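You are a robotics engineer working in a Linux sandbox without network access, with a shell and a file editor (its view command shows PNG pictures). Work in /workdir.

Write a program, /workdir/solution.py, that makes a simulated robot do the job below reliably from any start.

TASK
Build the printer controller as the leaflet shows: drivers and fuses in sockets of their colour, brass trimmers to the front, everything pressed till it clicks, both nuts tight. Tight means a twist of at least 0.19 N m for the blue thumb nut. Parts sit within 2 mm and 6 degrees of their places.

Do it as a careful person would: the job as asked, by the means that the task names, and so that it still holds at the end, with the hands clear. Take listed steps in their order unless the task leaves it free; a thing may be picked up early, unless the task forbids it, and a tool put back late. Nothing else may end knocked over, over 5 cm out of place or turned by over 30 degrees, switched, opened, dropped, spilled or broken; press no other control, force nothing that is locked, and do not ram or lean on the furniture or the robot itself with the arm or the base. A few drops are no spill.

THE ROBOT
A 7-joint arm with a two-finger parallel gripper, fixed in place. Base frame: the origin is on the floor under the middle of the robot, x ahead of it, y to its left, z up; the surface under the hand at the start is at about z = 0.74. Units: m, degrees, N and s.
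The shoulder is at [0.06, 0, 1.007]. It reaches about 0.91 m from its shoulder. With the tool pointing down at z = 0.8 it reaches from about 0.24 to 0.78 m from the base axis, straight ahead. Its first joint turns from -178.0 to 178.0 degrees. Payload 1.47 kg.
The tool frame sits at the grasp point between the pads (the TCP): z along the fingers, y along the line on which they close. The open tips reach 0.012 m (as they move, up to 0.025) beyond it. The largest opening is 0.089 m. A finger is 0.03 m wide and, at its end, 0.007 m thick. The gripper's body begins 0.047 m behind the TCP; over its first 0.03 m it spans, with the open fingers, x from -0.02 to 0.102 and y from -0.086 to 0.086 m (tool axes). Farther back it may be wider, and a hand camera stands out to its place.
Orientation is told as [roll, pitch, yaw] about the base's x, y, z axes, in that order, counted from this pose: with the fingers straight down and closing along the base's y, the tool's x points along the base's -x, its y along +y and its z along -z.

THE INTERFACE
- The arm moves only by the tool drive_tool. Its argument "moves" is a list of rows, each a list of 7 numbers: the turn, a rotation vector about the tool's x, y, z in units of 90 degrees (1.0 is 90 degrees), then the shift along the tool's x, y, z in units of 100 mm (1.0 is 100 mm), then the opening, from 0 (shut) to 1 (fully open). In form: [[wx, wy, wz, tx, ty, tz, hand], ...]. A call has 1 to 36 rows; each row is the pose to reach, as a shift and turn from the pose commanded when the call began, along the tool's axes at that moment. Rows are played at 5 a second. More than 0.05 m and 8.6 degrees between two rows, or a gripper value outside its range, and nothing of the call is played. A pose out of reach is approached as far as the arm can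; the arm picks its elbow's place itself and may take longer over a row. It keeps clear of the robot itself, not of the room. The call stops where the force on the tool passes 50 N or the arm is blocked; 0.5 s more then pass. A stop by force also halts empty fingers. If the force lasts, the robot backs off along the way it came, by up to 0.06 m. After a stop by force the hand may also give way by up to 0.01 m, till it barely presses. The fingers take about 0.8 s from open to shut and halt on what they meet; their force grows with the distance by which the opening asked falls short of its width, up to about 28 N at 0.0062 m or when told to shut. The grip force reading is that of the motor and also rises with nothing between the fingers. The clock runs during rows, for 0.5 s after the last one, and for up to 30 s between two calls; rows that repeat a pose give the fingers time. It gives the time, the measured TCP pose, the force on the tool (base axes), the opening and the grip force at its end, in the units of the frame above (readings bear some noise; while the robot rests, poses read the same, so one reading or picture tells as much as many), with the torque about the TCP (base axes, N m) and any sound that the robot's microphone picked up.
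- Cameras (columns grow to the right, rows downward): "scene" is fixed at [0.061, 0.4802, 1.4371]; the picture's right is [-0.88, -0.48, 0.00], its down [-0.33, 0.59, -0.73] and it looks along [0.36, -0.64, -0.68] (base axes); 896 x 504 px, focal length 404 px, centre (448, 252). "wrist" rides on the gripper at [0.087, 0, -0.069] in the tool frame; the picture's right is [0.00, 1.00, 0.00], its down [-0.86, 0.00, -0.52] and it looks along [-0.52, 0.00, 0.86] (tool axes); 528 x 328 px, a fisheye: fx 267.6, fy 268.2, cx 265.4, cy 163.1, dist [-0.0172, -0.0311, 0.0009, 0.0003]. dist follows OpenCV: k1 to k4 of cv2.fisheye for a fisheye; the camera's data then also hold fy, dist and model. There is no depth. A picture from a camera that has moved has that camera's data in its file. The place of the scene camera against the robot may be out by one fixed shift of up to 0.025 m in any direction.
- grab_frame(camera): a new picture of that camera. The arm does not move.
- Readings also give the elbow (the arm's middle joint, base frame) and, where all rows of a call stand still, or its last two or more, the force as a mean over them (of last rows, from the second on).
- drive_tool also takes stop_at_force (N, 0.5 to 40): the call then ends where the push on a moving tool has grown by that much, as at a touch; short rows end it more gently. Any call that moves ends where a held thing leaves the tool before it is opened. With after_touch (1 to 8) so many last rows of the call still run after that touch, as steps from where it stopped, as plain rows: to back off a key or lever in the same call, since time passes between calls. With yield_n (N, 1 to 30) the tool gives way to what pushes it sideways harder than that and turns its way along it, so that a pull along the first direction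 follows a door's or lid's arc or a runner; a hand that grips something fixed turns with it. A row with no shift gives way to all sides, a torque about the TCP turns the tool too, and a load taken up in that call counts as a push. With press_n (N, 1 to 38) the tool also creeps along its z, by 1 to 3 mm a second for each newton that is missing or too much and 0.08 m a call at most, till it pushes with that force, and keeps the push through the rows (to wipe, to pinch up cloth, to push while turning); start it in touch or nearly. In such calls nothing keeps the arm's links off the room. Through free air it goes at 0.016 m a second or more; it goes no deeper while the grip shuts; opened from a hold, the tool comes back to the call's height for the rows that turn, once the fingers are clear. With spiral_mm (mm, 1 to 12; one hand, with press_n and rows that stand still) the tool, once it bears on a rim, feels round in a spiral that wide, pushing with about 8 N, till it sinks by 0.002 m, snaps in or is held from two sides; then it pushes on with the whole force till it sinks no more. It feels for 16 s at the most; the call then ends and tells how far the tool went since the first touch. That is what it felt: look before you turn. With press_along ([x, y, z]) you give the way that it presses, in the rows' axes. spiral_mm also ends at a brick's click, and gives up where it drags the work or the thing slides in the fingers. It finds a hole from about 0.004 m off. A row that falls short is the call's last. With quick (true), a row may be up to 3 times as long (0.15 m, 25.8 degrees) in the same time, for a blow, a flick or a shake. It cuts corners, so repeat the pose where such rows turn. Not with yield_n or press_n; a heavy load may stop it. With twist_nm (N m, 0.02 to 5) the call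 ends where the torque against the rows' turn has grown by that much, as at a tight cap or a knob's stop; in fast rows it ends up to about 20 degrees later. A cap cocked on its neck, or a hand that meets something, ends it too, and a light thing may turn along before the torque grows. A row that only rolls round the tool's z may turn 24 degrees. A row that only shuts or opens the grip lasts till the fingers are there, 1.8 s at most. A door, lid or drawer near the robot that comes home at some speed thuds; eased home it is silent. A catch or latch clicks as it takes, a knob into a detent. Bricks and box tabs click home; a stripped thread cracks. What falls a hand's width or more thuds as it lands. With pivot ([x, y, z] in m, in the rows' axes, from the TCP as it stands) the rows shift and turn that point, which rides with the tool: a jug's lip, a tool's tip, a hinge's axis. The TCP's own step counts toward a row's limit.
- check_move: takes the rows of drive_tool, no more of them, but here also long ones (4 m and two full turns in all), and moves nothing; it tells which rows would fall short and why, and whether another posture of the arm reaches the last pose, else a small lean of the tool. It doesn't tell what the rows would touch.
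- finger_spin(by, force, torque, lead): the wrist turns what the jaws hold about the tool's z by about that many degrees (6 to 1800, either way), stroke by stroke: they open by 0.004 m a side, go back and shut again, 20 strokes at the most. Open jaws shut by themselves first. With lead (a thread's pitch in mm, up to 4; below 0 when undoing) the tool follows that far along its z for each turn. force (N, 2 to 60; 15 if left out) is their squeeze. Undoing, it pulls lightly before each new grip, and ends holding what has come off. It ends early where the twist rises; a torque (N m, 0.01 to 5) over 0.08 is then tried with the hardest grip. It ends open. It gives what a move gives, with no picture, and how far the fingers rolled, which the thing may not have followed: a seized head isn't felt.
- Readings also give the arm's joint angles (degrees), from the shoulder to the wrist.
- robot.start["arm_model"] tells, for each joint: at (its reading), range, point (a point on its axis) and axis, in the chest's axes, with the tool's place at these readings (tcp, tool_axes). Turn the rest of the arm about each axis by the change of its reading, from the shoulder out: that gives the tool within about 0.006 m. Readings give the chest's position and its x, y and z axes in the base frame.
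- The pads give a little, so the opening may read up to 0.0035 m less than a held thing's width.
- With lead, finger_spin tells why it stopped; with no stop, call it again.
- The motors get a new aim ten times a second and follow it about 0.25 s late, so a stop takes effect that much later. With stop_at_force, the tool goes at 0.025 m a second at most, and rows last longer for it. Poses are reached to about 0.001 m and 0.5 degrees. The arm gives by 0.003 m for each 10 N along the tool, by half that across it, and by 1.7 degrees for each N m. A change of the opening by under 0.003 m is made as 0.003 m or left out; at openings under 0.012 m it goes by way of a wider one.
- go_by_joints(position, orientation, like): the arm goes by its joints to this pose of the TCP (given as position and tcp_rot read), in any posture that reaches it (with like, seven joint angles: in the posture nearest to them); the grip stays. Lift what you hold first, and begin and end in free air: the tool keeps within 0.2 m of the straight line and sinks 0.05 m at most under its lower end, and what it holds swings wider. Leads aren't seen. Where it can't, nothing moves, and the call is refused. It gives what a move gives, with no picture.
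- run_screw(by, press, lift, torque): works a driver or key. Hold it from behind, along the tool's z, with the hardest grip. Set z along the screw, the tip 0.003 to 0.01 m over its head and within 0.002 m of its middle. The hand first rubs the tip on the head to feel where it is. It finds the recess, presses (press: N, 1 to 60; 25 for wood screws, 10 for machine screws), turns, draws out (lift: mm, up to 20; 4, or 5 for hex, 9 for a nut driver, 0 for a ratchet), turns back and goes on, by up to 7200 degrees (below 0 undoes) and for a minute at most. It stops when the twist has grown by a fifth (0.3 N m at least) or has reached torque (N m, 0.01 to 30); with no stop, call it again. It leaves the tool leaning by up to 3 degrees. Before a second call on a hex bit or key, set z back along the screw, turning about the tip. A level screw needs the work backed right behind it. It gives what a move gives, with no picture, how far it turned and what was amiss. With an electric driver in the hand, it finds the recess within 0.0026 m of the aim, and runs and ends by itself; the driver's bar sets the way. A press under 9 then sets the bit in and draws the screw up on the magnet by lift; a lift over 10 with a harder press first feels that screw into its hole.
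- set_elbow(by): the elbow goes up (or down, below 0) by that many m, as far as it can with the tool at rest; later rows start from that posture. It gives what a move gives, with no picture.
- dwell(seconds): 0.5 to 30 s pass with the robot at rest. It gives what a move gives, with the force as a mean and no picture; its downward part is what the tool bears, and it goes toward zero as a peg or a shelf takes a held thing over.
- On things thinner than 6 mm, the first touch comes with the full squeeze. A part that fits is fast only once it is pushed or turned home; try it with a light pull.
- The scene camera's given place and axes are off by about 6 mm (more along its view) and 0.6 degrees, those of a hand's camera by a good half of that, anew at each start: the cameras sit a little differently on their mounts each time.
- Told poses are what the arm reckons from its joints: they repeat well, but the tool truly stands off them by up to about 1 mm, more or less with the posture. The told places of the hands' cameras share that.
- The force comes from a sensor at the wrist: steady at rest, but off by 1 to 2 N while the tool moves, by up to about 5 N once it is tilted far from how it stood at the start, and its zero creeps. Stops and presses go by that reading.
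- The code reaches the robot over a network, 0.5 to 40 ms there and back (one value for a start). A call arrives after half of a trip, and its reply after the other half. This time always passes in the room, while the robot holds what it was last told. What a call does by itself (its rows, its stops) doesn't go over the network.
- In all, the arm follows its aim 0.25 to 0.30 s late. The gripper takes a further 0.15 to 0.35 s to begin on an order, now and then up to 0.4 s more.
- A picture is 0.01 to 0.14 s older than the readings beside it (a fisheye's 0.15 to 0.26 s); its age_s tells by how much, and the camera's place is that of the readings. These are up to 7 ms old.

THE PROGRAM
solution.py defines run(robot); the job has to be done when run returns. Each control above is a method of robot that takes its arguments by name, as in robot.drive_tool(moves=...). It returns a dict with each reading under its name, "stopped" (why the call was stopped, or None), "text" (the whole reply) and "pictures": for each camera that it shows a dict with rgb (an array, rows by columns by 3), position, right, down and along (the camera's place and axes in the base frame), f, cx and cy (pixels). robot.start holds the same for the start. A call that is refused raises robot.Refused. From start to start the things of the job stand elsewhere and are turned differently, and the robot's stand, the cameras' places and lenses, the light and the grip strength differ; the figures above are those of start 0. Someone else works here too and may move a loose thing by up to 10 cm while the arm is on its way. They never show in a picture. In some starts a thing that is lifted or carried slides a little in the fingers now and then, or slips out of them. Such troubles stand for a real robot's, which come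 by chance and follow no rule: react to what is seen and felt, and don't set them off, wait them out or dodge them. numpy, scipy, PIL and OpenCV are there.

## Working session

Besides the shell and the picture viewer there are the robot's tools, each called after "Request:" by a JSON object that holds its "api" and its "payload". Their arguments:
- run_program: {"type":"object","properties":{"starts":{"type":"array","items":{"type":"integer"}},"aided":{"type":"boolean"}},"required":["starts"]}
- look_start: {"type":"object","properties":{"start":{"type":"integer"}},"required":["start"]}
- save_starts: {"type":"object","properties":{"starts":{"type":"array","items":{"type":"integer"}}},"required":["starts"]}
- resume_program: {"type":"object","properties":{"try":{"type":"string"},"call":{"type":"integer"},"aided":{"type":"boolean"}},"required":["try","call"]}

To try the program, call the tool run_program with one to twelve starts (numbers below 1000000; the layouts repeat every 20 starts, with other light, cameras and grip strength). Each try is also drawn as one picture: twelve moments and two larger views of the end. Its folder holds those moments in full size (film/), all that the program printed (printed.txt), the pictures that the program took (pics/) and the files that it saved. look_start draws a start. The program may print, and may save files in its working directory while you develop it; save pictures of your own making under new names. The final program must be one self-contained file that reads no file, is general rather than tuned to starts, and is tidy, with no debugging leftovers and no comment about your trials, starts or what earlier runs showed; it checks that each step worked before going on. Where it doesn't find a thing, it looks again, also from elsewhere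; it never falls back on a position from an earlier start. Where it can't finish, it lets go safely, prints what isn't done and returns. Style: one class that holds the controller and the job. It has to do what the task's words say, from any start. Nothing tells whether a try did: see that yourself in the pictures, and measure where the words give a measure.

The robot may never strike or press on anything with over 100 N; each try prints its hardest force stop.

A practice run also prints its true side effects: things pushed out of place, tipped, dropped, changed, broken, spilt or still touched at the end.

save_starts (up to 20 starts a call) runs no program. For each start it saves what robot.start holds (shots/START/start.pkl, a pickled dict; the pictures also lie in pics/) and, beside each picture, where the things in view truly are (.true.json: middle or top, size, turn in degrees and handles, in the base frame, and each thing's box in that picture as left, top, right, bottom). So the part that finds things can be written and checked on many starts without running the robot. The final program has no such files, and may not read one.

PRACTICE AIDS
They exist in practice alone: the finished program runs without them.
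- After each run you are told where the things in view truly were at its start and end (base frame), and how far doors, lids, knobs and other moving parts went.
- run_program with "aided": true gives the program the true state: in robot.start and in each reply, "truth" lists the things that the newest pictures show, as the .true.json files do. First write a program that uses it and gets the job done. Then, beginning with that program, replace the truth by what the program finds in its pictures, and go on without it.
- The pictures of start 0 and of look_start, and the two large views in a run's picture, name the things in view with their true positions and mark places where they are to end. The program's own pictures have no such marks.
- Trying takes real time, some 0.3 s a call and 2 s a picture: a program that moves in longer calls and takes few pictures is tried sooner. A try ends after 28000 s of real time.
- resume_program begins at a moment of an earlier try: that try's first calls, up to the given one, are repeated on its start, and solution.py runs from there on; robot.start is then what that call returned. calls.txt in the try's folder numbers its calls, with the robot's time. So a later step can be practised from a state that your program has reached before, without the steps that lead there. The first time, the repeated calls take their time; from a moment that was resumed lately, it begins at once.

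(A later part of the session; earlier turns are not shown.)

```bash
cd /workdir; wc -l src/*
```

```text
   131 src/a_geom.py
   245 src/b_fit.py
   165 src/c_parts.py
   249 src/d_arm.py
   348 src/e_find.py
   919 src/f_class.py
     4 src/run.txt
   133 src/z_dev.py
  2194 total
```

```bash
cd /workdir; sed -n 1,470p src/f_class.py
```

```text
class ControllerBuilder:
    """The arm's controller and the job."""

    def __init__(self, robot):
        self.robot, self.mishaps = robot, (Trouble, robot.Refused, np.linalg.LinAlgError, cv2.error)
        self.clicked = self.bumped = self.lost = False
        self.note(robot.start)
        self.aim, self.opening, self.push = self.tool, 1.0, 0
        picture = robot.start["pictures"]["wrist"]
        axes = Rotation.from_matrix(np.c_[picture["right"], picture["down"], picture["along"]])
        self.mount = self.told_mount = inv(self.tool) @ pose(picture["position"], axes.as_matrix())
        self.table = 0.74
        self.base = self.bench = self.loose = self.usual = self.held = self.doubted = None
        self.fixed, self.holder = np.zeros((2, *BENCH_CELLS[::-1]), np.float32)
        self.untouched = np.ones(BENCH_CELLS[::-1], bool)
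        self.views, self.portraits, self.spots, self.fitted = [], [], [], []
        self.bad_guesses, self.bad_grips, self.places, self.last_held = [], [], [], {}

    # ------------------------------------------------------------ moving

    def note(self, reply):
        axes = Rotation.from_euler("xyz", reply["tcp_rot"], degrees=True).as_matrix() @ np.diag([-1, 1, -1])
        self.tool, self.gap = pose(reply["position"], axes), reply["finger_gap"]
        self.joints = reply["joint angles"]
        for sound in re.findall(r"\b(snap|click|pop)\b", reply["text"]):
            self.clicked = sound != "pop"
        return reply

    def rows(self, poses):
        rows, last = [], np.zeros(3)
        for T in poses:
            step = inv(self.aim) @ T
            short = Rotation.from_matrix(step[:3, :3]).as_rotvec(degrees=True)
            last = min(short, short - 360 * unit(short + 1e-9), key=lambda way: np.linalg.norm(way - last))
            rows.append([*map(float, last / 90), *map(float, step[:3, 3] * 10), self.opening])
        return rows

    def play(self, poses, **options):
        """One call along the poses; tells whether it ran to its end."""
        reply = self.note(self.robot.drive_tool(moves=self.rows(poses), **options))
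        distance, angle = apart(self.tool, poses[-1])
        on_aim = not reply["stopped"] and "press_n" not in options and distance < 3 * MM and angle < 2
        self.aim = poses[-1] if on_aim else self.tool
        self.bumped = "force" in (reply["stopped"] or "") or np.linalg.norm(reply["ft_force"]) > 15
        if self.held:
            self.last_held[self.held.part.name] = self.tool @ self.held.pose
            if self.gap < self.held.width / 2 or "left the tool" in reply["text"]:
                self.lost, self.held = True, None
                raise Trouble("it slipped out of the fingers")
            if options and "out of reach" in reply["text"] and not self.clicked:
                raise Trouble("the arm is at the end of its reach")
        return not reply["stopped"] and distance < 15 * MM and angle < 4

    def rest(self):
        self.note(self.robot.dwell(seconds=0.8))
        self.aim = self.tool

    def follow(self, goals, step=0.045):
        """Goes by way of some poses; tells whether it got there."""
        poses = subdivide([self.aim, *goals], step, 7.5)
        return all(self.play(poses[first:first + 22]) for first in range(0, len(poses), 22))

    def move(self, goal, step=0.01):
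        if not self.follow([goal], step):
            raise Trouble("the arm stopped short")

    def settle(self, goal):
        """Goes to a pose nearby as exactly as the arm can."""
        for _ in range(2):
            distance, angle = apart(self.tool, goal)
            if distance < 0.5 * MM and angle < 0.5:
                break
            self.move(goal)
            self.rest()

    def creep(self, goal, force, step):
        """Goes toward a pose till something is touched; tells how much higher the tool stays."""
        poses = subdivide([self.aim, goal], step, 2)
        all(self.play(poses[first:first + 36], stop_at_force=force) for first in range(0, len(poses), 36))
        return self.tool[2, 3] - goal[2, 3]

    def feel(self, goal):
        """Goes down to where a touch is due, at a pose or just under it."""
        if self.creep(shift(0, 0, -5 * MM) @ goal, 4, 1 * MM) < 1 * MM:
            raise Trouble("nothing was felt at its place")

    def press(self, force):
        """Pushes straight down, giving way to the sides."""
        self.push = force
        self.play([self.aim] * 6, press_n=force, press_along=[*map(float, -self.aim[2, :3])], yield_n=2)

    def ease_off(self):
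        """Lessens the push by halves: eased at once, the arm springs back and pulls at what it holds."""
        while self.push > 9:
            self.press(self.push / 2 + 1)

    def lift(self, by, step=0.01):
        self.move(shift(0, 0, by) @ self.aim, step)

    def set_gap(self, gap):
        self.opening = opening_for(gap)
        self.play([self.aim] * 3)

    def obstacles(self):
        return np.maximum.reduce([self.loose, self.fixed, self.holder])

    def overlap(self, tool, gap, heights):
        """How much of the hand (cubic mm) would be inside things."""
        points, volumes = hand_points(round(gap, 3))
        points = apply(tool, points)
        return volumes[points[:, 2] - self.table < heights[cells_of(points, self.base)]].sum()

    def safe_heights(self, stances):
        """For each stance of a way, the least height of the TCP at which hand and load pass well over everything."""
        if self.loose is None:
            return self.table + TRAVEL
        gaps = {round(self.gap, 2), round(self.opening * FULL_GAP, 2)}
        points = np.concatenate([hand_points(gap)[0] for gap in gaps])
        if self.held:
            points = np.r_[points, apply(self.held.pose, self.held.part.model.points)]
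        heights, needed = np.maximum(widened(self.obstacles(), 22 * MM), 18 * MM), []
        for T in map(from_stance, stances):
            there = apply(T, points)
            needed.append(np.max(heights[cells_of(there, self.base)] - there[:, 2] + T[2, 3]))
        return self.table + np.minimum(maximum_filter1d(needed, 5) + 20 * MM, TRAVEL + 0.04)

    def route(self, goal, onward=()):
        """A way to a pose that the arm can follow, and go on from through the poses onward: up, round the robot,
        and down. None if there is none. A small load goes with the fingers down: what slips from slanting ones
        flies far."""
        start = to_stance(self.aim, -self.joints[6])
        ends = [to_stance(goal)]
        if abs(ends[0][3]) > 150:
            ends.insert(int(abs(ends[0][3] - start[3]) < 325), to_stance(goal, -ends[0][3]))
        laden = self.held and not self.held.part.large
        via = way_round(self.aim[:3, 3], goal[:3, 3], self.base) if laden else []
        manners = (True, False) if laden and min(-self.aim[2, 2], -goal[2, 2]) < 0.99 else (False,)
        for plumb, points, end in itertools.product(manners, [via, []][:1 + bool(via)], ends):
            stances = blend_stances(start, end, points, plumb)
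            stances[:, 2] = np.maximum(stances[:, 2], self.safe_heights(stances))
            for stance in [*stances] * 2:
                stance[1] -= overstretch(from_stance(stance))
            poses = [*map(from_stance, stances), goal]
            if "every row is in reach" in self.robot.check_move(moves=self.rows([*poses, *onward]))["text"]:
                return poses
        return None

    def swing(self, stance, wrist):
        """Goes by the joints to a stance, with the elbow upright and about these wrist angles; tells if it could."""
        goal = from_stance(stance)
        log('mend', np.round(self.joints), wrist)
        try:
            self.note(self.robot.go_by_joints(position=goal[:3, 3].tolist(), orientation=angles_of(goal),
                                              like=[stance[0], -15, 0, 130, *wrist]))
        except self.robot.Refused:
            return False
        self.rest()
        return True

    def mend_posture(self, always=False):
        """Brings elbow and wrist, which wander off as the hand moves, back over the line from shoulder to hand."""
        if not always and abs(self.joints[2]) < 65 and abs(self.joints[4]) < 90:
            return
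        angle, _, _, roll, *lean = to_stance(self.aim)
        clear = self.table + 0.22
        self.follow(self.route(from_stance((angle, 0.42, clear, roll, *lean))) or [self.aim])
        for most in (120, 90, 60, 30, 0):
            for _ in range(4):
                if self.tool[2, 3] < clear - 0.04:
                    self.follow([shift(0.04 * Z) @ self.aim])
            roll = np.clip(roll, -most, most)
            if self.swing((angle, 0.42, clear, roll, 0, 0), (0, 60, -roll)):
                return
        raise Trouble("the arm is stuck at a joint's stop")

    def turn_forearm(self):
        """Rolls the camera round to the robot's side by the forearm, with the hand in line with it. Leaning toward
        the robot, the arm has more room like that than with the wrist at its stop."""
        angle, _, _, roll, *_ = to_stance(self.aim)
        place, side = (angle, 0.48, self.table + 0.2), np.copysign(1, -roll)
        self.move(from_stance((*place, roll, 0, -45)), 0.04)
        self.swing((*place, 180, 0, -45), (side * 135, -10, side * 45))
        log('forearm turned', np.round(self.joints))

    def travel(self, *goals, onward=()):
        """Goes to the first of these poses to which there is a route, in another posture if need be."""
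        leaning_in = roll_of(goals[0]) > 140 and to_stance(goals[0])[5] < -20
        for attempt in range(3 if leaning_in else 2):
            if attempt == 2:
                self.turn_forearm()
            poses = next(filter(None, (self.route(goal, onward) for goal in goals)), None)
            if poses and self.follow(poses):
                return
            log('travel failed', poses is None)
            if poses and self.bumped:
                raise Trouble("the hand met something on its way")
            self.mend_posture(always=True)
        raise Trouble("a pose is out of reach")

    def best_in_reach(self, options):
        """The cheapest of some options whose tool pose, and the one that is to follow it, the arm can get to."""
        options = [option for option in options if roll_of(option.tool) < 165 and not overstretch(option.tool)]
        for option in sorted(options, key=lambda option: option.cost + 20 * max(roll_of(option.tool) - 135, 0))[:60]:
            if all(self.route(T) for T in (option.tool, *getattr(option, "then", ()))):
                return option
        raise Trouble("no pose for it is in reach")

    # ------------------------------------------------------------ looking

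    def look(self):
        self.rest()
        picture = self.robot.grab_frame(camera="wrist")["pictures"]["wrist"]
        view = Record(tool=self.tool, gap=self.gap, camera=self.tool @ self.mount, softness=0.85,
                      rgb=picture["rgb"].astype(np.float32) / 255, size=picture["rgb"].shape[1::-1],
                      focal=np.array([picture["f"], picture["fy"]]), centre=np.array([picture["cx"], picture["cy"]]),
                      lens=np.r_[picture["dist"][::-1], 1])
        view.hidden = hidden_by_hand(view, 9 if self.mount is self.told_mount else 2)
        return view

    def unblocked(self, view, top):
        """The view without the pixels in which the assembly hides whatever is lower than top."""
        pixels, hidden = pixel_grid(view.size), view.hidden.copy()
        for z in np.arange(top - self.table, 58 * MM, 6 * MM):
            hidden |= self.fixed[cells_of(on_level(view, pixels, self.table + z), self.base)] > z
        return Record(**{**vars(view), "hidden": hidden})

    def sight_pose(self, point, distance, side, tilt):
        """The pose from which the camera sees a point a little above the picture's middle, clear of the fingers."""
        T = hand_pose((0, 0, 0), side, tilt)
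        return shift(point - apply(T @ self.mount, unit(np.array([0, -0.1, 1])) * distance)) @ T

    def go_see(self, point, distance, sides, tilts):
        """Looks at a point from the first of these stances that is in reach, else from farther out."""
        outward = unit((point - SHOULDER) * (1, 1, 0))
        stances = itertools.product((0, 0.05, -0.05, 0.1), sides, tilts)
        options = [Record(tool=self.sight_pose(point + away * outward, distance, side, tilt), cost=1000 * rank)
                   for rank, (away, side, tilt) in enumerate(stances)]
        self.opening = 1.0
        self.mend_posture()
        self.travel(self.best_in_reach(options).tool)
        return self.look()

    def close_views(self, point, distance, count=2):
        """Looks at a point from different sides, with the hand and the line of sight clear of things."""
        heights, views = widened(self.obstacles(), 8 * MM) + 10 * MM, []
        self.opening = 1.0
        for _ in range(count):
            self.mend_posture()
            options = []
            for side, tilt, farther in itertools.product(range(0, 360, 30), (0, 20, -15, 40), (0, 0.04, 0.09)):
                T = self.sight_pose(point, distance + farther, side, tilt)
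                sight = np.linspace(point, (T @ self.mount)[:3, 3], 20)[2:]
                cost = 300 * np.sum(self.fixed[cells_of(sight, self.base)] > sight[:, 2] - self.table)
                cost += self.overlap(T, FULL_GAP, heights) + 6000 * farther + 5 * abs(tilt) + apart(T, self.tool)[1]
                for view in views:
                    cost += 9000 * max(unit(sight[-1] - point) @ unit(view.camera[:3, 3] - point) - 0.7, 0)
                options.append(Record(tool=T, cost=cost))
            self.travel(self.best_in_reach(options).tool)
            views.append(self.look())
        return views

    # ------------------------------------------------------------ getting to know the bench

    def find_base(self):
        """The white cover stands out from afar; the dull base is then looked for in front of it."""
        own = bearing(self.tool[:3, 3])
        for angle in [own, *sorted(range(-90, 91, 30), key=lambda angle: abs(angle - own / 2))]:
            with contextlib.suppress(Trouble):
                point = SHOULDER + apply(turn(Z, angle), (0.5, 0, self.table))
                view = self.go_see(point, 0.45, [angle], [25, 10])
                score, T = find_large(view, COVER.model, shift(point) @ turn(Z, angle - 90), 0.45, 90)
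                for ahead in (0.13, 0.22, 0) if score > 0.55 else ():
                    guess = level(T @ shift(0, -ahead, 0), self.table)
                    view = self.go_see(guess[:3, 3], 0.3, [bearing(guess[:3, 3])], [10, 25])
                    score, base = find_large(view, BASE, guess, 0.3, 30)
                    result = fit([view], BASE, base, (10, 10, 5, 0.1, 0.1, 5), (3, 2, 1))
                    if result and score > 0.45 and result.score > 0.35:
                        return level(result.pose, self.table)
        raise Trouble("the base was not found")

    def calibrate(self, model, T):
        """Looks at a fixed thing from all round: tells its pose, and sets how the camera really sits on the hand."""
        stances = ((-135, 0, 0.23), (-90, 25, 0.2), (-45, 0, 0.23), (0, 10, 0.21), (45, 0, 0.23), (90, 25, 0.2),
                   (135, 0, 0.23))
        point = T[:3, 3]
        views = [self.go_see(point, distance, [bearing(point) + roll], [tilt]) for roll, tilt, distance in stances]
        self.mount, T = solve_mount(views, model, T, self.mount, self.told_mount)
        return T

    def survey(self):
        """Looks over the whole bench, and notes where things stand and how high."""
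        back = heading(self.base[:3, 1])
        points = [(0.02 + x * way, y, 0) for y, way in ((0.14, 1), (0, -1), (-0.15, 1))
                  for x in (-0.3, -0.15, 0, 0.15, 0.3)]
        self.views = [self.go_see(point, 0.25, [back, back + 80, back - 80], [25, 12])
                      for point in apply(self.base, points)]
        self.usual = table_tone(self.views, self.base)
        for view in self.views:
            view.bare, view.pale = bare_table(view, self.usual), colourless(view, self.usual)
        self.chart()
        if (T := find_holder(self.views, self.spots)) is not None:
            for view in self.views:
                view.bare |= grow(draw(view, HOLDER.model, T) > 0, 3) & ~view.pale.hidden
            self.chart()
            self.holder = solid_heights(HOLDER.model, T, self.base)
            self.spots += [spot_at(apply(T, (0, s * SLOT_Y * MM, 0)), area=0) for s in SIDES]
        self.untouched &= self.loose > 0

    def portray(self):
        """Keeps pictures of the assembly from all round, against which a part dropped on it will show."""
        point, back = apply(self.base, 0.02 * Z), heading(self.base[:3, 1])
        self.portraits = [self.go_see(point, 0.2, [back + roll], [tilt, 10])
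                          for roll, tilt in ((-125, -5), (-45, -5), (0, 25), (45, -5), (125, -5))]

    def chart(self):
        """Draws the map of loose things from the survey's pictures, and lists the spots where small parts may be."""
        self.loose, bench = height_map(self.views, self.base)
        self.loose[widened(self.fixed, 4 * MM) > 0] = 0
        free = self.loose > 0
        for part in (BOARD, COVER):
            T = None if part in self.fitted else next(self.large_sightings(part), None)
            if T is not None:
                free &= ~self.flatten(part, T, 0)
                self.loose = np.maximum(self.loose, widened(solid_heights(part.model, T, self.base), 4 * MM))
        card = leaflet_heights(self.views[:5], self.base)
        self.bench = bench & (card == 0)
        self.spots = spots_on(free & self.bench, self.base)
        self.loose[~bench] = 50 * MM
        self.loose[~grow(bench, 30)] = 130 * MM
        self.loose = np.maximum(self.loose, card)

    def flatten(self, part, T, height):
        """Lowers the map where a part is known to be, or to have been; tells those cells."""
        cells = widened(solid_heights(part.model, T, self.base), 4 * MM) > 0
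        self.loose[cells] = np.minimum(self.loose[cells], height * (height > 5 * MM))
        return cells

    def large_sightings(self, part):
        usual = apply(self.base, (0, 0.13 if part is COVER else -0.14, 0.25))
        views = sorted(self.views, key=lambda view: np.linalg.norm(view.camera[:3, 3] - usual))
        for height, view in itertools.product((STAND, 50 * MM)[:1 + self.lost], views):
            below = shift(*view.camera[:2, 3], self.table + height) @ pose(rot=self.base[:3, :3])
            score, T = find_large(view, part.model, below, 0.26, part.period // 2)
            if score > 0.5:
                yield level(T, self.table + STAND)

    def is_new(self, point):
        """Whether what lies at a point has come there, or has been touched, since the first survey."""
        return not self.untouched[cells_of(point, self.base)]

    def disturb(self, part, point):
        self.untouched &= np.linalg.norm((bench_points(self.base, 0) - point)[..., :2], axis=2) > part.radius + 6 * MM

    def on_assembly(self, point):
        return self.fixed[cells_of(point, self.base)] > 6 * MM

    def rests_at(self, part, point):
        return part.rests + part.falls if part in FUSES or self.is_new(point) else part.rests

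    def promise(self, part, spot):
        """How like the part a spot of the survey looked, and where; each vain visit counts against it."""
        if part.name not in spot.matches:
            matches = []
            for view in views_of(self.views, spot.at)[:2]:
                score, T = find_small(view, part, self.rests_at(part, spot.at), spot.at, spot.search, 30)[0]
                matches.append((score - 0.2 * (score > 0.4 and not has_its_colour([view], part, T, self.usual)), T))
            matches = matches or [(0, shift(spot.at))]
            alone = spot.area < (3.4 * part.radius) ** 2 and self.loose[cells_of(spot.at, self.base)] < 50 * MM
            spot.matches[part.name] = np.mean([score for score, _ in matches]) + 0.15 * alone, matches[0][1]
        score, T = spot.matches[part.name]
        visits = sum(tried is part and apart(T, S)[0] < 15 * MM for tried, S in self.bad_guesses)
        return score - 0.2 * visits + 0.15 * self.is_new(apply(T, part.middle)), T

    def guesses(self, part, count, least):
        if part.large:
            if self.lost and part.name in self.last_held:
                yield level(self.last_held[part.name], self.table + STAND)
            yield from itertools.islice(self.large_sightings(part), count // 2)
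            return
        for _ in range(count):
            score, T = max((self.promise(part, spot) for spot in self.spots), key=lambda match: match[0],
                           default=(0, None))
            log('ranked', part.name, round(float(score), 2), T is not None and show(T)[:2])
            if score > least:
                yield T

    def inspect(self, part, T):
        """The exact pose of a part that should be near T, or None."""
        middle = apply(T, part.middle)
        if part.large:
            views = self.close_views(middle, 0.2, 2 + self.lost)
            result = (recognise_fallen if self.lost else recognise_large)(views, part, T)
            log('inspect', part.name, result and (show(result.pose), round(result.score, 2)))
            found = result and result.score > (0.53 if self.lost else 0.4)
        else:
            views = self.close_views(middle, 0.16, 4 if self.is_new(middle) and (self.lost or part is SINK) else 2)
            views = [self.unblocked(view, self.table + 2 * part.radius) for view in views]
            result = recognise(views, part, self.rests_at(part, middle), np.r_[middle[:2], self.table], 18 * MM)
            log('inspect', part.name, result and (show(result.pose), round(result.score, 2), round(result.likeness, 2), bool(has_its_colour(views, part, result.pose, self.usual))))
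            found = (result and result.score + result.likeness > 1.1 and result.score > 0.5 * (part is SINK)
                     and has_its_colour(views, part, result.pose, self.usual)
                     and not self.on_assembly(apply(result.pose, part.middle)))
        if not found:
            return None
        T = right_way_up(views, part, result.pose, self.usual)
        raised = part.large or part in FUSES and self.holder[cells_of(middle, self.base)] > 0
        flat = laid_flat(part, T, self.table + np.array([0, part.stand if upright(T) else HOLDER_PLATE][:1 + raised]))
        if flat is None or part.large and self.lost:
            return T
        return fit(views, part.model, flat, (2, 2, 0.05, 0.05, 0.05, 2)).pose

    def find_stray(self, part):
        """The pose of a lost part on the assembly or beside it, found by what has changed there; or None."""
        views, changes, self.opening = [], [], 1.0
        for earlier in self.portraits:
            self.mend_posture()
            self.travel(earlier.tool)
            views.append(view := self.look())
            changes.append(Record(**{**vars(view), "hidden": view.hidden | earlier.hidden}))
            changes[-1].changed = changed(view, earlier, self.table + 18 * MM) & ~bare_table(view, self.usual)
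        point, share = stray_point(changes, self.base, part.radius)
        point[2] = max(point[2], self.table + 7 * MM)
        log('stray', part.name, apply(inv(self.base), point) / MM, round(share, 2))
        if share < 0.15:
            return None
        if not self.on_assembly(point):
            self.disturb(part, point)
            if (T := self.inspect(part, shift(point - part.middle))) is not None:
                return T
        result = tumbled_pose(views, [cut_out(view, self.usual) for view in changes], part, point)
        log('tumbled', result and (show(inv(self.base) @ result.pose), round(result.score, 2), round(result.likeness, 2), bool(has_its_colour(views, part, result.pose, self.usual))))
        if result and (result.score + result.likeness > 0.8 or share > 0.55 and self.on_assembly(point)):
            self.doubted = right_way_up(views, part, result.pose, self.usual)
            return self.doubted
        return None

    def locate(self, part):
        """Inspects the likeliest places. If the part is at none of them, or has been lost, surveys the bench anew,
        and in the end searches those pictures all over. None if it is not found."""
        if self.lost and self.portraits and not part.large and (T := self.find_stray(part)) is not None:
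            return T
        for stage, (count, least) in enumerate(((3 * (not self.lost), 0.68), (4, 0.6), (8, 0.45))):
            if stage == 1:
                self.survey()
            if stage == 2:
                points = bench_points(self.base, 0)[::15, ::15][(self.bench & (self.loose < 50 * MM))[::15, ::15]]
                self.spots += [spot_at(point, search=20 * MM) for point in points if not self.on_assembly(point)]
            for guess in self.guesses(part, count, least):
                self.bad_guesses.append((part, guess))
                if (T := self.inspect(part, guess)) is not None:
                    self.bad_guesses.pop()
                    self.lost &= part.large
                    return T
        self.lost, self.untouched[:] = True, False
        return None

    # ------------------------------------------------------------ taking and putting down

    def seat_for(self, part, seat, hold):
        """Of the seat's poses that look the same, the one that suits the hand with this hold best; or None."""
        seats = [seat @ turn(Z, yaw) for yaw in range(0, 360, part.period)]
        if hold[2, 2] > -0.7:
            return None
        if abs(hold[2, 2]) < 0.93:
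            return min(seats, key=lambda S: (S @ inv(hold))[:3, 0] @ self.base[:3, 1])
        best = min(seats, key=lambda S: roll_of(S @ inv(hold)))
        return best if roll_of(best @ inv(hold)) < 140 else None
```

```bash
cd /workdir; sed -n 470,920p src/f_class.py
```

```text
    def floor(self, points):
        """The height of the table, or of the fixed things on it, under points."""
        return self.table + np.maximum(self.fixed, self.holder)[cells_of(points, self.base)]

    def others(self, part, T):
        """The map of everything but a part."""
        own = widened(solid_heights(part.model, T, self.base), 4 * MM) > 0
        return np.maximum.reduce([self.loose * ~own, self.fixed, self.holder])

    def choose_grip(self, part, T, seat, detour=0, any_way=False):
        """The grip that keeps clearest of other things. One that cannot fit the part at once costs the detour."""
        known, heights, grips = np.maximum(self.fixed, self.holder), self.others(part, T), []
        tall = tippy(heights) * (not part.large)
        flat = np.abs(T[2, :3]).max() > 0.995 and footing(part, T)[0][2, 3] < self.table + 2 * MM
        ready = seat is not None and (part.large or not self.on_assembly(apply(T, part.middle)))
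        for grip in [*top_grips(part, T, self.floor, any_way), *(slanted_grips(part, T) if flat else ())]:
            across = abs(grip.tool[:3, 1] @ T[:3, 0]) > 0.7
            direct = part in FUSES and across if grip.slanted else grip.plain and upright(T)
            grip.seat = self.seat_for(part, seat, inv(grip.tool) @ T) if direct and ready else None
            grip.cost += self.overlap(grip.tool, grip.gap, heights) * (5 if grip.slanted else 1)
            grip.cost += 10 * self.overlap(grip.tool, grip.gap + 4 * MM, known)
            grip.cost += 4 * self.overlap(grip.tool, grip.gap, tall)
            grip.cost += sum(2000 for bad in self.bad_grips if same_grip(bad, grip))
            grip.risk = grip.cost
            if grip.seat is None and not grip.slanted:
                grip.cost += 3e4 if part in FUSES and upright(T) else detour
            if part in FUSES and across == upright(T):
                grip.cost += 700
            grips.append(grip)
        grip = self.best_in_reach(grips)
        if grip.risk > 1500 and not any_way and not part.large:
            return min(grip, self.choose_grip(part, T, seat, detour, True), key=lambda grip: grip.cost)
        log('grip', part.name, show(inv(T) @ grip.tool), 'cost', round(grip.cost), round(grip.risk), 'w', round(grip.width / MM, 1), 'gap', round(grip.gap / MM, 1), 'slanted' * grip.slanted, 'direct' * (grip.seat is not None))
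        return grip

    def look_round(self, part, T):
        """Sharpens the map round a part: from afar, things seem wider and taller than they are."""
        views = self.close_views(apply(T, part.middle), 0.16, 4)
        self.loose = np.where(self.bench, carved(self.loose, views, self.base, self.usual), self.loose)

    def shove(self, part, T):
        """Pushes a part that lies too cramped to be gripped toward free room, if there is a way."""
        heights, middle, options = self.others(part, T), apply(T, part.middle), list(shoves(part, T, self.floor))
        room, tall = cv2.distanceTransform(np.uint8(heights == 0), cv2.DIST_L2, 5) * CELL, tippy(heights)
        for option in options:
            for tool in (shift(share * option.by) @ option.tool for share in (0, 0.5, 1)):
                option.cost += self.overlap(tool, 0, heights) + 4 * self.overlap(tool, 0, tall)
            option.cost += 4e4 * max(0.025 - room[cells_of(middle + 0.9 * option.by, self.base)], 0)
            option.cost += sum(1500 for place in self.places if np.linalg.norm(place - option.tool[:3, 3]) < 8 * MM)
        try:
            shove = self.best_in_reach(option for option in options if option.cost < 6000)
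        except Trouble:
            return
        self.opening = 0
        log('shove', show(inv(self.base) @ shove.tool), self.base[:3, :3].T @ shove.by / MM, round(shove.cost))
        above = shift(0, 0, 2 * part.radius + 5 * MM) @ shove.tool
        self.places.append(shove.tool[:3, 3])
        self.mend_posture()
        self.travel(above)
        self.rest()
        self.settle(above)
        self.lost, self.bad_grips = True, []
        if self.creep(shove.tool, 4, 2 * MM) < 2 * MM:
            self.creep(shift(shove.by) @ shove.tool, 6, 3 * MM)
            log('shoved', self.base[:3, :3].T @ (self.tool[:3, 3] - shove.tool[:3, 3]) / MM)
            self.move(shift(-3 * MM * unit(shove.by)) @ self.aim)
            self.disturb(part, middle + shove.by)
        raise Trouble("it had to be pushed into the open")

    def look_again(self, part, T):
        """The part's pose as seen from just above it. What two inspections agree on stands if this look fails.
        A heat sink is only seen to be there: in a single view, one fin passes for the next."""
        view, toward = self.unblocked(self.look(), T[2, 3] + 2 * part.radius), unit(self.tool[:3, 0] * (1, 1, 0))
        results = [fit([view], part.model, shift(toward * step * MM) @ T, (2, 2, 0.05, 0.05, 0.05, 4))
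                   for step in (0, -1.5, 1.5)]
        result = max(filter(None, results), key=lambda result: result.gain, default=None)
        log('hover', result and (show(result.pose), round(result.score, 2), 'off', twist_between(T, result.pose)[:2] / MM))
        if result and result.score > 0.35 and apart(result.pose, T)[0] < 4 * MM:
            return T if part is SINK else result.pose
        doubted, self.doubted = self.doubted, T
        if doubted is None or apart(doubted, T)[0] > 2.5 * MM:
            raise Trouble("it is no longer where it was")
        return T

    def take(self, part, T, grip):
        """Looks once more from just above the part, then grips it."""
        above = shift(0, 0, part.size[2] + 12 * MM)
        self.mend_posture()
        self.opening = opening_for(grip.gap)
        self.travel(above @ grip.tool)
        seen = self.look_again(part, T)
        tool, T, middle = seen @ inv(T) @ grip.tool, seen, apply(seen, part.middle)
        self.settle(above @ tool)
        self.bad_grips.append(grip)
        if not part.large:
            self.disturb(part, middle)
        if grip.slanted:
            self.creep(shift(0, 0, 3 * MM) @ tool, 5, 2.5 * MM)
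            self.creep(shift(0, 0, -2.5 * MM) @ tool, 3, 0.6 * MM)
            log('slant touch', (self.tool[2, 3] - tool[2, 3]) / MM)
            self.rest()
            self.settle(shift(0, 0, 0.5 * MM) @ pose(np.r_[tool[:2, 3], self.tool[2, 3]], tool[:3, :3]))
            short = self.tool[2, 3] - tool[2, 3]
        else:
            short = self.creep(tool, 5, 2 * MM)
        log('short', round(short / MM, 1))
        if short > (2.5 * MM if upright(T) else 1.8 * MM):
            raise Trouble("a finger met something")
        self.rest()
        self.set_gap(0)
        least = grip.width - 3 * MM if grip.slanted or grip.square and upright(T) else 3 * MM
        if not least < self.gap < grip.width + 3 * MM:
            raise Trouble("the grip missed it")
        hold = inv(tool) @ T
        hold = pose(hold[:3, 3] + (inv(self.tool) @ tool)[:3, 3] * (1, 0, 1), hold[:3, :3])
        if grip.slanted:
            hold = shift(apply(inv(pose(rot=tool[:3, :3])), -0.6 * MM * Z)) @ hold
        self.held = Record(part=part, pose=hold, rest=T, width=self.gap)
        raised = shift(0, 0, 12 * MM) @ self.aim
        if all(self.creep(raised, 6, 3 * MM) < -4 * MM for _ in range(2)):
            self.held = None
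            raise Trouble("it is caught")
        vacated = min(0.7 * part.radius, 20 * MM)
        self.spots = [spot for spot in self.spots if np.linalg.norm((spot.at - middle)[:2]) > vacated]
        self.flatten(part, T, max(footing(part, T)[0][2, 3] - self.table, 0) * 1.2)
        self.bad_grips = []

    def release(self, play=9 * MM):
        gap, self.held = self.held.width + play, None
        self.set_gap(gap)
        self.lift(30 * MM)

    def free_spots(self):
        """The roomiest places on the bench within easy reach."""
        points = bench_points(self.base, 0)
        free = (self.obstacles() == 0) & np.all(apply(inv(self.base), points)[..., :2] > KIT_CORNER, axis=2)
        room = cv2.distanceTransform(np.uint8(free), cv2.DIST_L2, 5) * CELL
        reach = np.linalg.norm((points - SHOULDER)[..., :2], axis=2)
        merit = np.minimum(room, 0.055) - 0.3 * np.maximum(np.abs(reach - 0.42) - 0.1, 0)
        merit -= 0.02 * np.linalg.norm(points - self.base[:3, 3], axis=2)
        for place in self.places:
            merit -= 0.03 * (np.linalg.norm(points - place, axis=2) < 0.03)
        for _ in range(60):
            cell = np.unravel_index(merit.argmax(), merit.shape)
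            yield points[cell], merit[cell] - 10 * max(self.held.part.radius + 8 * MM - room[cell], 0)
            merit[np.linalg.norm(points - points[cell], axis=2) < 0.022] = -1

    def choose_place(self, rest):
        """A free place for the held part, lying as in the pose rest, with room for the grip that is to follow."""
        part, heights, options = self.held.part, widened(self.obstacles(), 4 * MM), []
        lying = inv(footing(part, rest)[0]) @ rest
        following = sorted(slanted_grips(part, lying), key=lambda grip: grip.cost)[:1]
        for (point, merit), yaw in itertools.product(self.free_spots(), range(0, 360, 15)):
            place = shift(point) @ turn(Z, yaw)
            tool, then = place @ lying @ inv(self.held.pose), [place @ grip.tool for grip in following]
            cost = 2 * self.overlap(tool, self.held.width + 13 * MM, heights) + roll_of(tool) - 2e4 * merit
            for grip, T in zip(following, then):
                cost += 3 * self.overlap(T, grip.gap, heights) + 4 * abs(roll_of(T) - 80)
            options.append(Record(tool=shift(0, 0, 10 * MM) @ tool, cost=cost, pose=place @ lying, then=then))
        return self.best_in_reach(options)

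    def put_down(self, rest):
        """Sets the held part on a free place, a large one back where it was; tells its pose there."""
        part = self.held.part
        for last in (False, False, True):
            back = Record(pose=rest, tool=shift(0, 0, 10 * MM) @ rest @ inv(self.held.pose))
            place = back if part.large else self.choose_place(rest)
            self.travel(place.tool)
            short = self.creep(shift(0, 0, -14 * MM) @ place.tool, 3, 1 * MM)
            log('put down', show(place.pose), 'cost', round(getattr(place, 'cost', 0)), 'touch', round(short / MM - 4, 1))
            self.rest()
            self.places.append(place.pose[:3, 3])
            self.loose = np.maximum(self.loose, solid_heights(part.model, place.pose, self.base))
            if MM < short < 9 * MM or last or part.large:
                break
            self.lift(15 * MM)
        self.release()
        if not part.large:
            self.disturb(part, place.pose[:3, 3])
        self.lost &= part.large
        self.spots.append(spot_at(apply(place.pose, part.middle)))
        self.spots[-1].matches[part.name] = 1.2, place.pose
        return place.pose

    def fetch(self, part, T, seat):
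        """Gets the part into the hand in a way that suits its seat, moving or turning it over first if need be."""
        for detour in (400, 2000, 2000, 4000, *[3e4] * 4):
            grip = self.choose_grip(part, T, seat, detour)
            for remedy in (self.look_round, self.make_room):
                if not part.large and not grip.slanted and grip.risk > (4000, 1200, -1)[min(len(self.bad_grips), 2)]:
                    remedy(part, T)
                    grip = self.choose_grip(part, T, seat, detour)
            if grip.risk > 1e5:
                raise Trouble("there is no room to grip it")
            self.take(part, T, grip)
            if grip.seat is not None:
                return grip.seat
            rest = self.held.rest
            T = self.inspect(part, self.put_down(turn(grip.tool[:3, 1], -90) @ rest if grip.slanted else rest))
            if T is None:
                raise Trouble("it did not stay where it was put")
        raise Trouble("no grip on it suits its seat")

    def clear_away(self, area, spared=np.inf):
        """Sets aside the small parts that reach into an area of the map, but for one at the point spared;
        tells whether there were any."""
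        def in_the_way(part, T):
            return (T is not None and np.linalg.norm(apply(T, part.middle) - spared) > 9 * MM
                    and area[cells_of(apply(T, part.model.points), self.base)].any())

        near, moved = widened(area, 16 * MM), False
        for spot in [spot for spot in self.spots if near[cells_of(spot.at, self.base)]] * 2:
            part = max(SMALL_PARTS, key=lambda part: self.promise(part, spot)[0])
            score, T = self.promise(part, spot)
            log('in the way?', part.name, round(score, 2), show(inv(self.base) @ T))
            if score > 0.6 and any(spot is other for other in self.spots) and in_the_way(part, T):
                try:
                    if in_the_way(part, T := self.inspect(part, T)):
                        self.take(part, T, self.choose_grip(part, T, None))
                        self.put_down(self.held.rest)
                        self.spots, moved = [other for other in self.spots if other is not spot], True
                except self.mishaps as trouble:
                    self.recover(part, trouble)
        return moved

    def make_room(self, part, T):
        """Takes away the neighbours of a cramped part, or else pushes the part itself into the open."""
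        own, middle, lost = solid_heights(part.model, T, self.base), apply(T, part.middle), self.lost
        if self.holder[cells_of(middle, self.base)] and upright(T):
            return
        self.loose, tried, self.bad_grips = np.maximum(self.loose, own), self.bad_grips, []
        moved = not self.on_assembly(middle) and self.clear_away(widened(own, 14 * MM), middle)
        self.lost, self.bad_grips = lost, [] if moved else tried
        if not moved:
            self.shove(part, T)

    # ------------------------------------------------------------ fitting

    def check_hold(self):
        """Looks how the part sits in the fingers: it may have slid down in them."""
        held, view = self.held, self.look()
        T, axes = self.tool @ held.pose, turn(Z, heading(self.tool[:3, 1]) - 90)[:3, :3]
        firm = fit([view], held.part.model, T, (1.5, 0.7, 0.4, 0.3, 3, 0.5), axes=axes)
        slid = [fit([view], held.part.model, shift(0, 0, -depth * MM) @ T, (0.4, 0.7, 2, 0.3, 3, 0.5), axes=axes)
                for depth in (3, 6, 9)]
        slid = max(filter(None, slid), key=lambda result: result.gain, default=None)
        log('in hand', *[(round(r.score, 2), round(r.gain, 2), axes.T @ twist_between(T, r.pose)[:3] / MM, np.degrees(axes.T @ twist_between(T, r.pose)[3:])) for r in (firm, slid) if r], 'gap', round((self.gap - held.width) / MM, 1))
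        if slid and slid.score > 0.45 and T[2, 3] - slid.pose[2, 3] > 2.5 * MM and (not firm or slid.gain > firm.gain):
            held.pose = inv(self.tool) @ slid.pose
        elif abs(self.gap - held.width) > 2 * MM:
            raise Trouble("it has turned in the fingers")

    def offer(self, seat):
        """Brings the held part over its seat, a small one from the nearer side and low, and lowers it till it
        touches; tells the tool's pose for the seat."""
        part = self.held.part
        above = shift(0, 0, part.entry + 12 * MM)
        row, here = (apply(inv(self.base), T[:3, 3])[1] for T in (seat, self.tool))
        aside = self.base[:3, 1] * (np.copysign(0.06, row if abs(row) > MM else here) - row) * (not part.large)
        goal = seat @ inv(self.held.pose)
        beyond = shift(-12 * MM * (Z + unit(goal[:3, 3] * (1, 1, 0)))) @ goal
        self.travel(*(shift(share * aside) @ above @ goal for share in (1, 0.5, 0)), onward=(above @ goal, beyond))
        self.check_hold()
        goal = seat @ inv(self.held.pose)
        self.move(above @ goal, 0.015)
        self.rest()
        self.settle(above @ goal)
        self.feel(goal)
        return goal

    def peck(self, goal):
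        """Tries for the opening by straight pushes round the seat: rubbed along, a part would turn in the fingers."""
        for offset in ((0, -1), (0, 1), (-1, 0), (1, 0), (-1, -1), (1, 1), (1, -1), (-1, 1), (0, -2), (0, 2), (0, 0)):
            rim = self.tool[2, 3]
            self.press(13)
            log('pecked', self.base[:3, :3].T @ (self.tool[:3, 3] - goal[:3, 3]) / MM, round((rim - self.tool[2, 3]) / MM, 1))
            sunk = rim - self.tool[2, 3] > (1.5 if self.held.part in FUSES else 0.8) * MM
            if self.clicked or sunk or self.tool[2, 3] < goal[2, 3] + 3 * MM:
                return
            beside = shift(self.base[:3, :2] @ offset * 1.4 * MM) @ goal
            above = shift(0, 0, rim + 4 * MM - goal[2, 3]) @ beside
            self.press(2)
            self.move(above, 3 * MM)
            self.rest()
            self.settle(above)
            self.feel(beside)
            self.press(7)

    def insert(self, seat):
        """Puts the held part in its place and presses it till it clicks. The cover has no catch."""
        part, self.clicked = self.held.part, False
        goal = self.offer(seat)
        touch = self.tool[2, 3]
        log('touched', seat[:3, :3].T @ (self.tool[:3, 3] - goal[:3, 3]) / MM, 'seat yaw in tool', round(heading(self.held.pose[:3, 0])))

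        def stands_out(by):
            return not self.clicked and self.tool[2, 3] > goal[2, 3] + by * MM

        self.press(7)
        log('offered', seat[:3, :3].T @ (self.tool[:3, 3] - goal[:3, 3]) / MM)
        if stands_out(3) and part is not SINK:
            self.peck(goal)
        for force in (16, 26):
            if stands_out(-1.5) and part is not COVER:
                self.press(force)
            if stands_out(3.3) and self.tool[2, 3] > touch - 3 * MM or part is COVER and stands_out(3.3):
                raise Trouble("it did not go into its place")
        log('pressed', seat[:3, :3].T @ (self.tool[:3, 3] - goal[:3, 3]) / MM, self.clicked)
        self.ease_off()
        self.lost = True
        toward_fuses = part in (RADIO, TERMINAL) and abs(self.tool[:3, 1] @ self.base[:3, 0]) > 0.7
        self.release(5 * MM if toward_fuses else 9 * MM)
        if not self.clicked and part is not COVER:
            self.make_fast(part, seat)

    def push_home(self, part, seat):
        """Presses with the shut fingertips on a part that sits in its place, harder till it has clicked."""
        top = apply(seat, (0, (10 if part is BOARD else 2 * (part in DRIVERS)) * MM, part.size[2]))
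        right = heading(self.base[:3, 0])
        goal = min((hand_pose(top + tip_reach(0) * Z, side) for side in (right, right + 180)), key=roll_of)
        self.opening = 0
        self.mend_posture()
        self.travel(shift(0, 0, 15 * MM) @ goal)
        self.rest()
        self.settle(shift(0, 0, 10 * MM) @ goal)
        self.feel(goal)
        log('tips touch', (self.tool[:3, 3] - goal[:3, 3]) / MM)
        if self.tool[2, 3] > goal[2, 3] + 4.5 * MM:
            raise Trouble("it stands too high to be pushed home")
        self.press(14)
        for force in (22, 32):
            if not self.clicked:
                self.press(force)
        log('pushed', (self.tool[:3, 3] - goal[:3, 3]) / MM, self.clicked)
        self.press(3)
        self.lift(30 * MM)

    def make_fast(self, part, seat):
        """Pushes a part home. If it stays silent, the catch that let go may be the board's, which takes
        under a push on its middle."""
        self.push_home(part, seat)
        if not self.clicked:
            topmost, place = [step for step in leaflet()[:len(self.fitted) + 1]
                              if step[1][0, 3] == 0 and step[0] is not COVER][-1]
            self.push_home(topmost, self.base @ place)
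        if not self.clicked:
            raise Trouble("it did not click")

    def firm_up(self, steps):
        """Presses fuses and radio module level and all the way down: they click before that, and fingers brush them."""
        for part, seat in (step for step in steps if step[0] in (*FUSES, RADIO)):
            self.clicked = True
            for _ in range(3):
                try:
                    self.make_fast(part, self.base @ seat)
                    break
                except self.mishaps as trouble:
                    self.recover(part, trouble)
            if not self.clicked:
                raise Trouble(f"the {part.name} has come loose")

    def screw_on(self, seat):
        """Sets the held nut on its stud and turns it down till the twist tells that it is tight."""
        self.offer(seat)
        self.press(4)
        log('nut offered', (self.tool[:3, 3] - (seat @ inv(self.held.pose))[:3, 3]) / MM)
        self.held, self.lost, rolled, tight = None, True, 0, False
        while rolled < 4000 and not tight:
            reply = self.note(self.robot.finger_spin(by=1080, force=15, torque=NUT_TWIST, lead=NUT_PITCH))
            rolled, tight = rolled + max(reply["fingers rolled"], 100), "rose to the torque" in reply["text"]
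            log('spun', (self.tool[:3, 3] - seat[:3, 3]) / MM, rolled, reply['stopped'])
        self.aim, self.opening = self.tool, opening_for(self.gap)
        self.lift(30 * MM)
        if not tight or rolled < 1500:
            raise Trouble("it did not come tight on the cover")

    def recover(self, part, trouble):
        """Frees the hand, setting down whatever it still holds loose."""
        print(f"{part.name}: {trouble}")
        log('TROUBLE', part.name, trouble)
        self.rest()
        for _ in range(2):
            with contextlib.suppress(*self.mishaps):
                if self.held and not self.clicked:
                    self.lift(30 * MM)
                    self.put_down(self.held.rest)
                    return
        with contextlib.suppress(*self.mishaps):
            if self.held:
                self.creep(shift(0, 0, -0.25 * (not self.clicked)) @ self.aim, 3, 4 * MM)
                self.held, self.lost = None, True
            self.set_gap(self.gap + 6 * MM * (self.gap > MM))
            self.lift(30 * MM)

    def fit_part(self, part, seat):
        """Finds a part and fits it, anew after each mishap; tells whether it is in."""
        self.bad_grips, self.places, searches = [], [], 0
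        for attempt in range(12):
            self.clicked = False
            try:
                T = self.locate(part)
                if T is None:
                    searches += 1
                    raise Trouble("it was not found")
                if part is not NUT and sits_in(part, T, seat) and attempt % 2:
                    if part is not COVER:
                        self.make_fast(part, seat)
                else:
                    (self.screw_on if part is NUT else self.insert)(self.fetch(part, T, seat))
                return True
            except self.mishaps as trouble:
                self.recover(part, trouble)
            if self.clicked or searches > 2:
                break
        return self.clicked

    def note_fitted(self, part, seat):
        self.fitted.append(part)
        self.lost = False
        self.fixed = np.maximum(self.fixed, solid_heights(part.model, seat, self.base))
        for view in self.portraits:
            view.hidden |= grow(draw(view, part.model, seat) > 0, 3)
        if part.large or len(self.fitted) in (6, 11):
            with contextlib.suppress(Trouble):
                self.portray()

    def prepare(self):
        self.base = self.calibrate(BASE, self.find_base())
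        self.fixed = solid_heights(BASE, self.base, self.base)
        self.survey()
        self.clear_away(widened(solid_heights(BOARD.model, self.base, self.base), 2 * MM))

    def build(self):
        """Does the leaflet's steps in their order, up to one that fails, and draws the hand back."""
        steps = leaflet()
        try:
            self.prepare()
            for part, seat in steps:
                if part is COVER:
                    self.firm_up(steps)
                if not self.fit_part(part, self.base @ seat):
                    break
                self.note_fitted(part, self.base @ seat)
        except self.mishaps as trouble:
            print(f"Stopped: {trouble}")
        with contextlib.suppress(*self.mishaps):
            self.travel(shift(0, 0, max(self.table + TRAVEL - self.aim[2, 3], 0)) @ self.aim)
        left = [part.name for part, _ in steps[len(self.fitted):]]
        print("Not fitted: " + ", ".join(left) if left else "The controller is built.")
```

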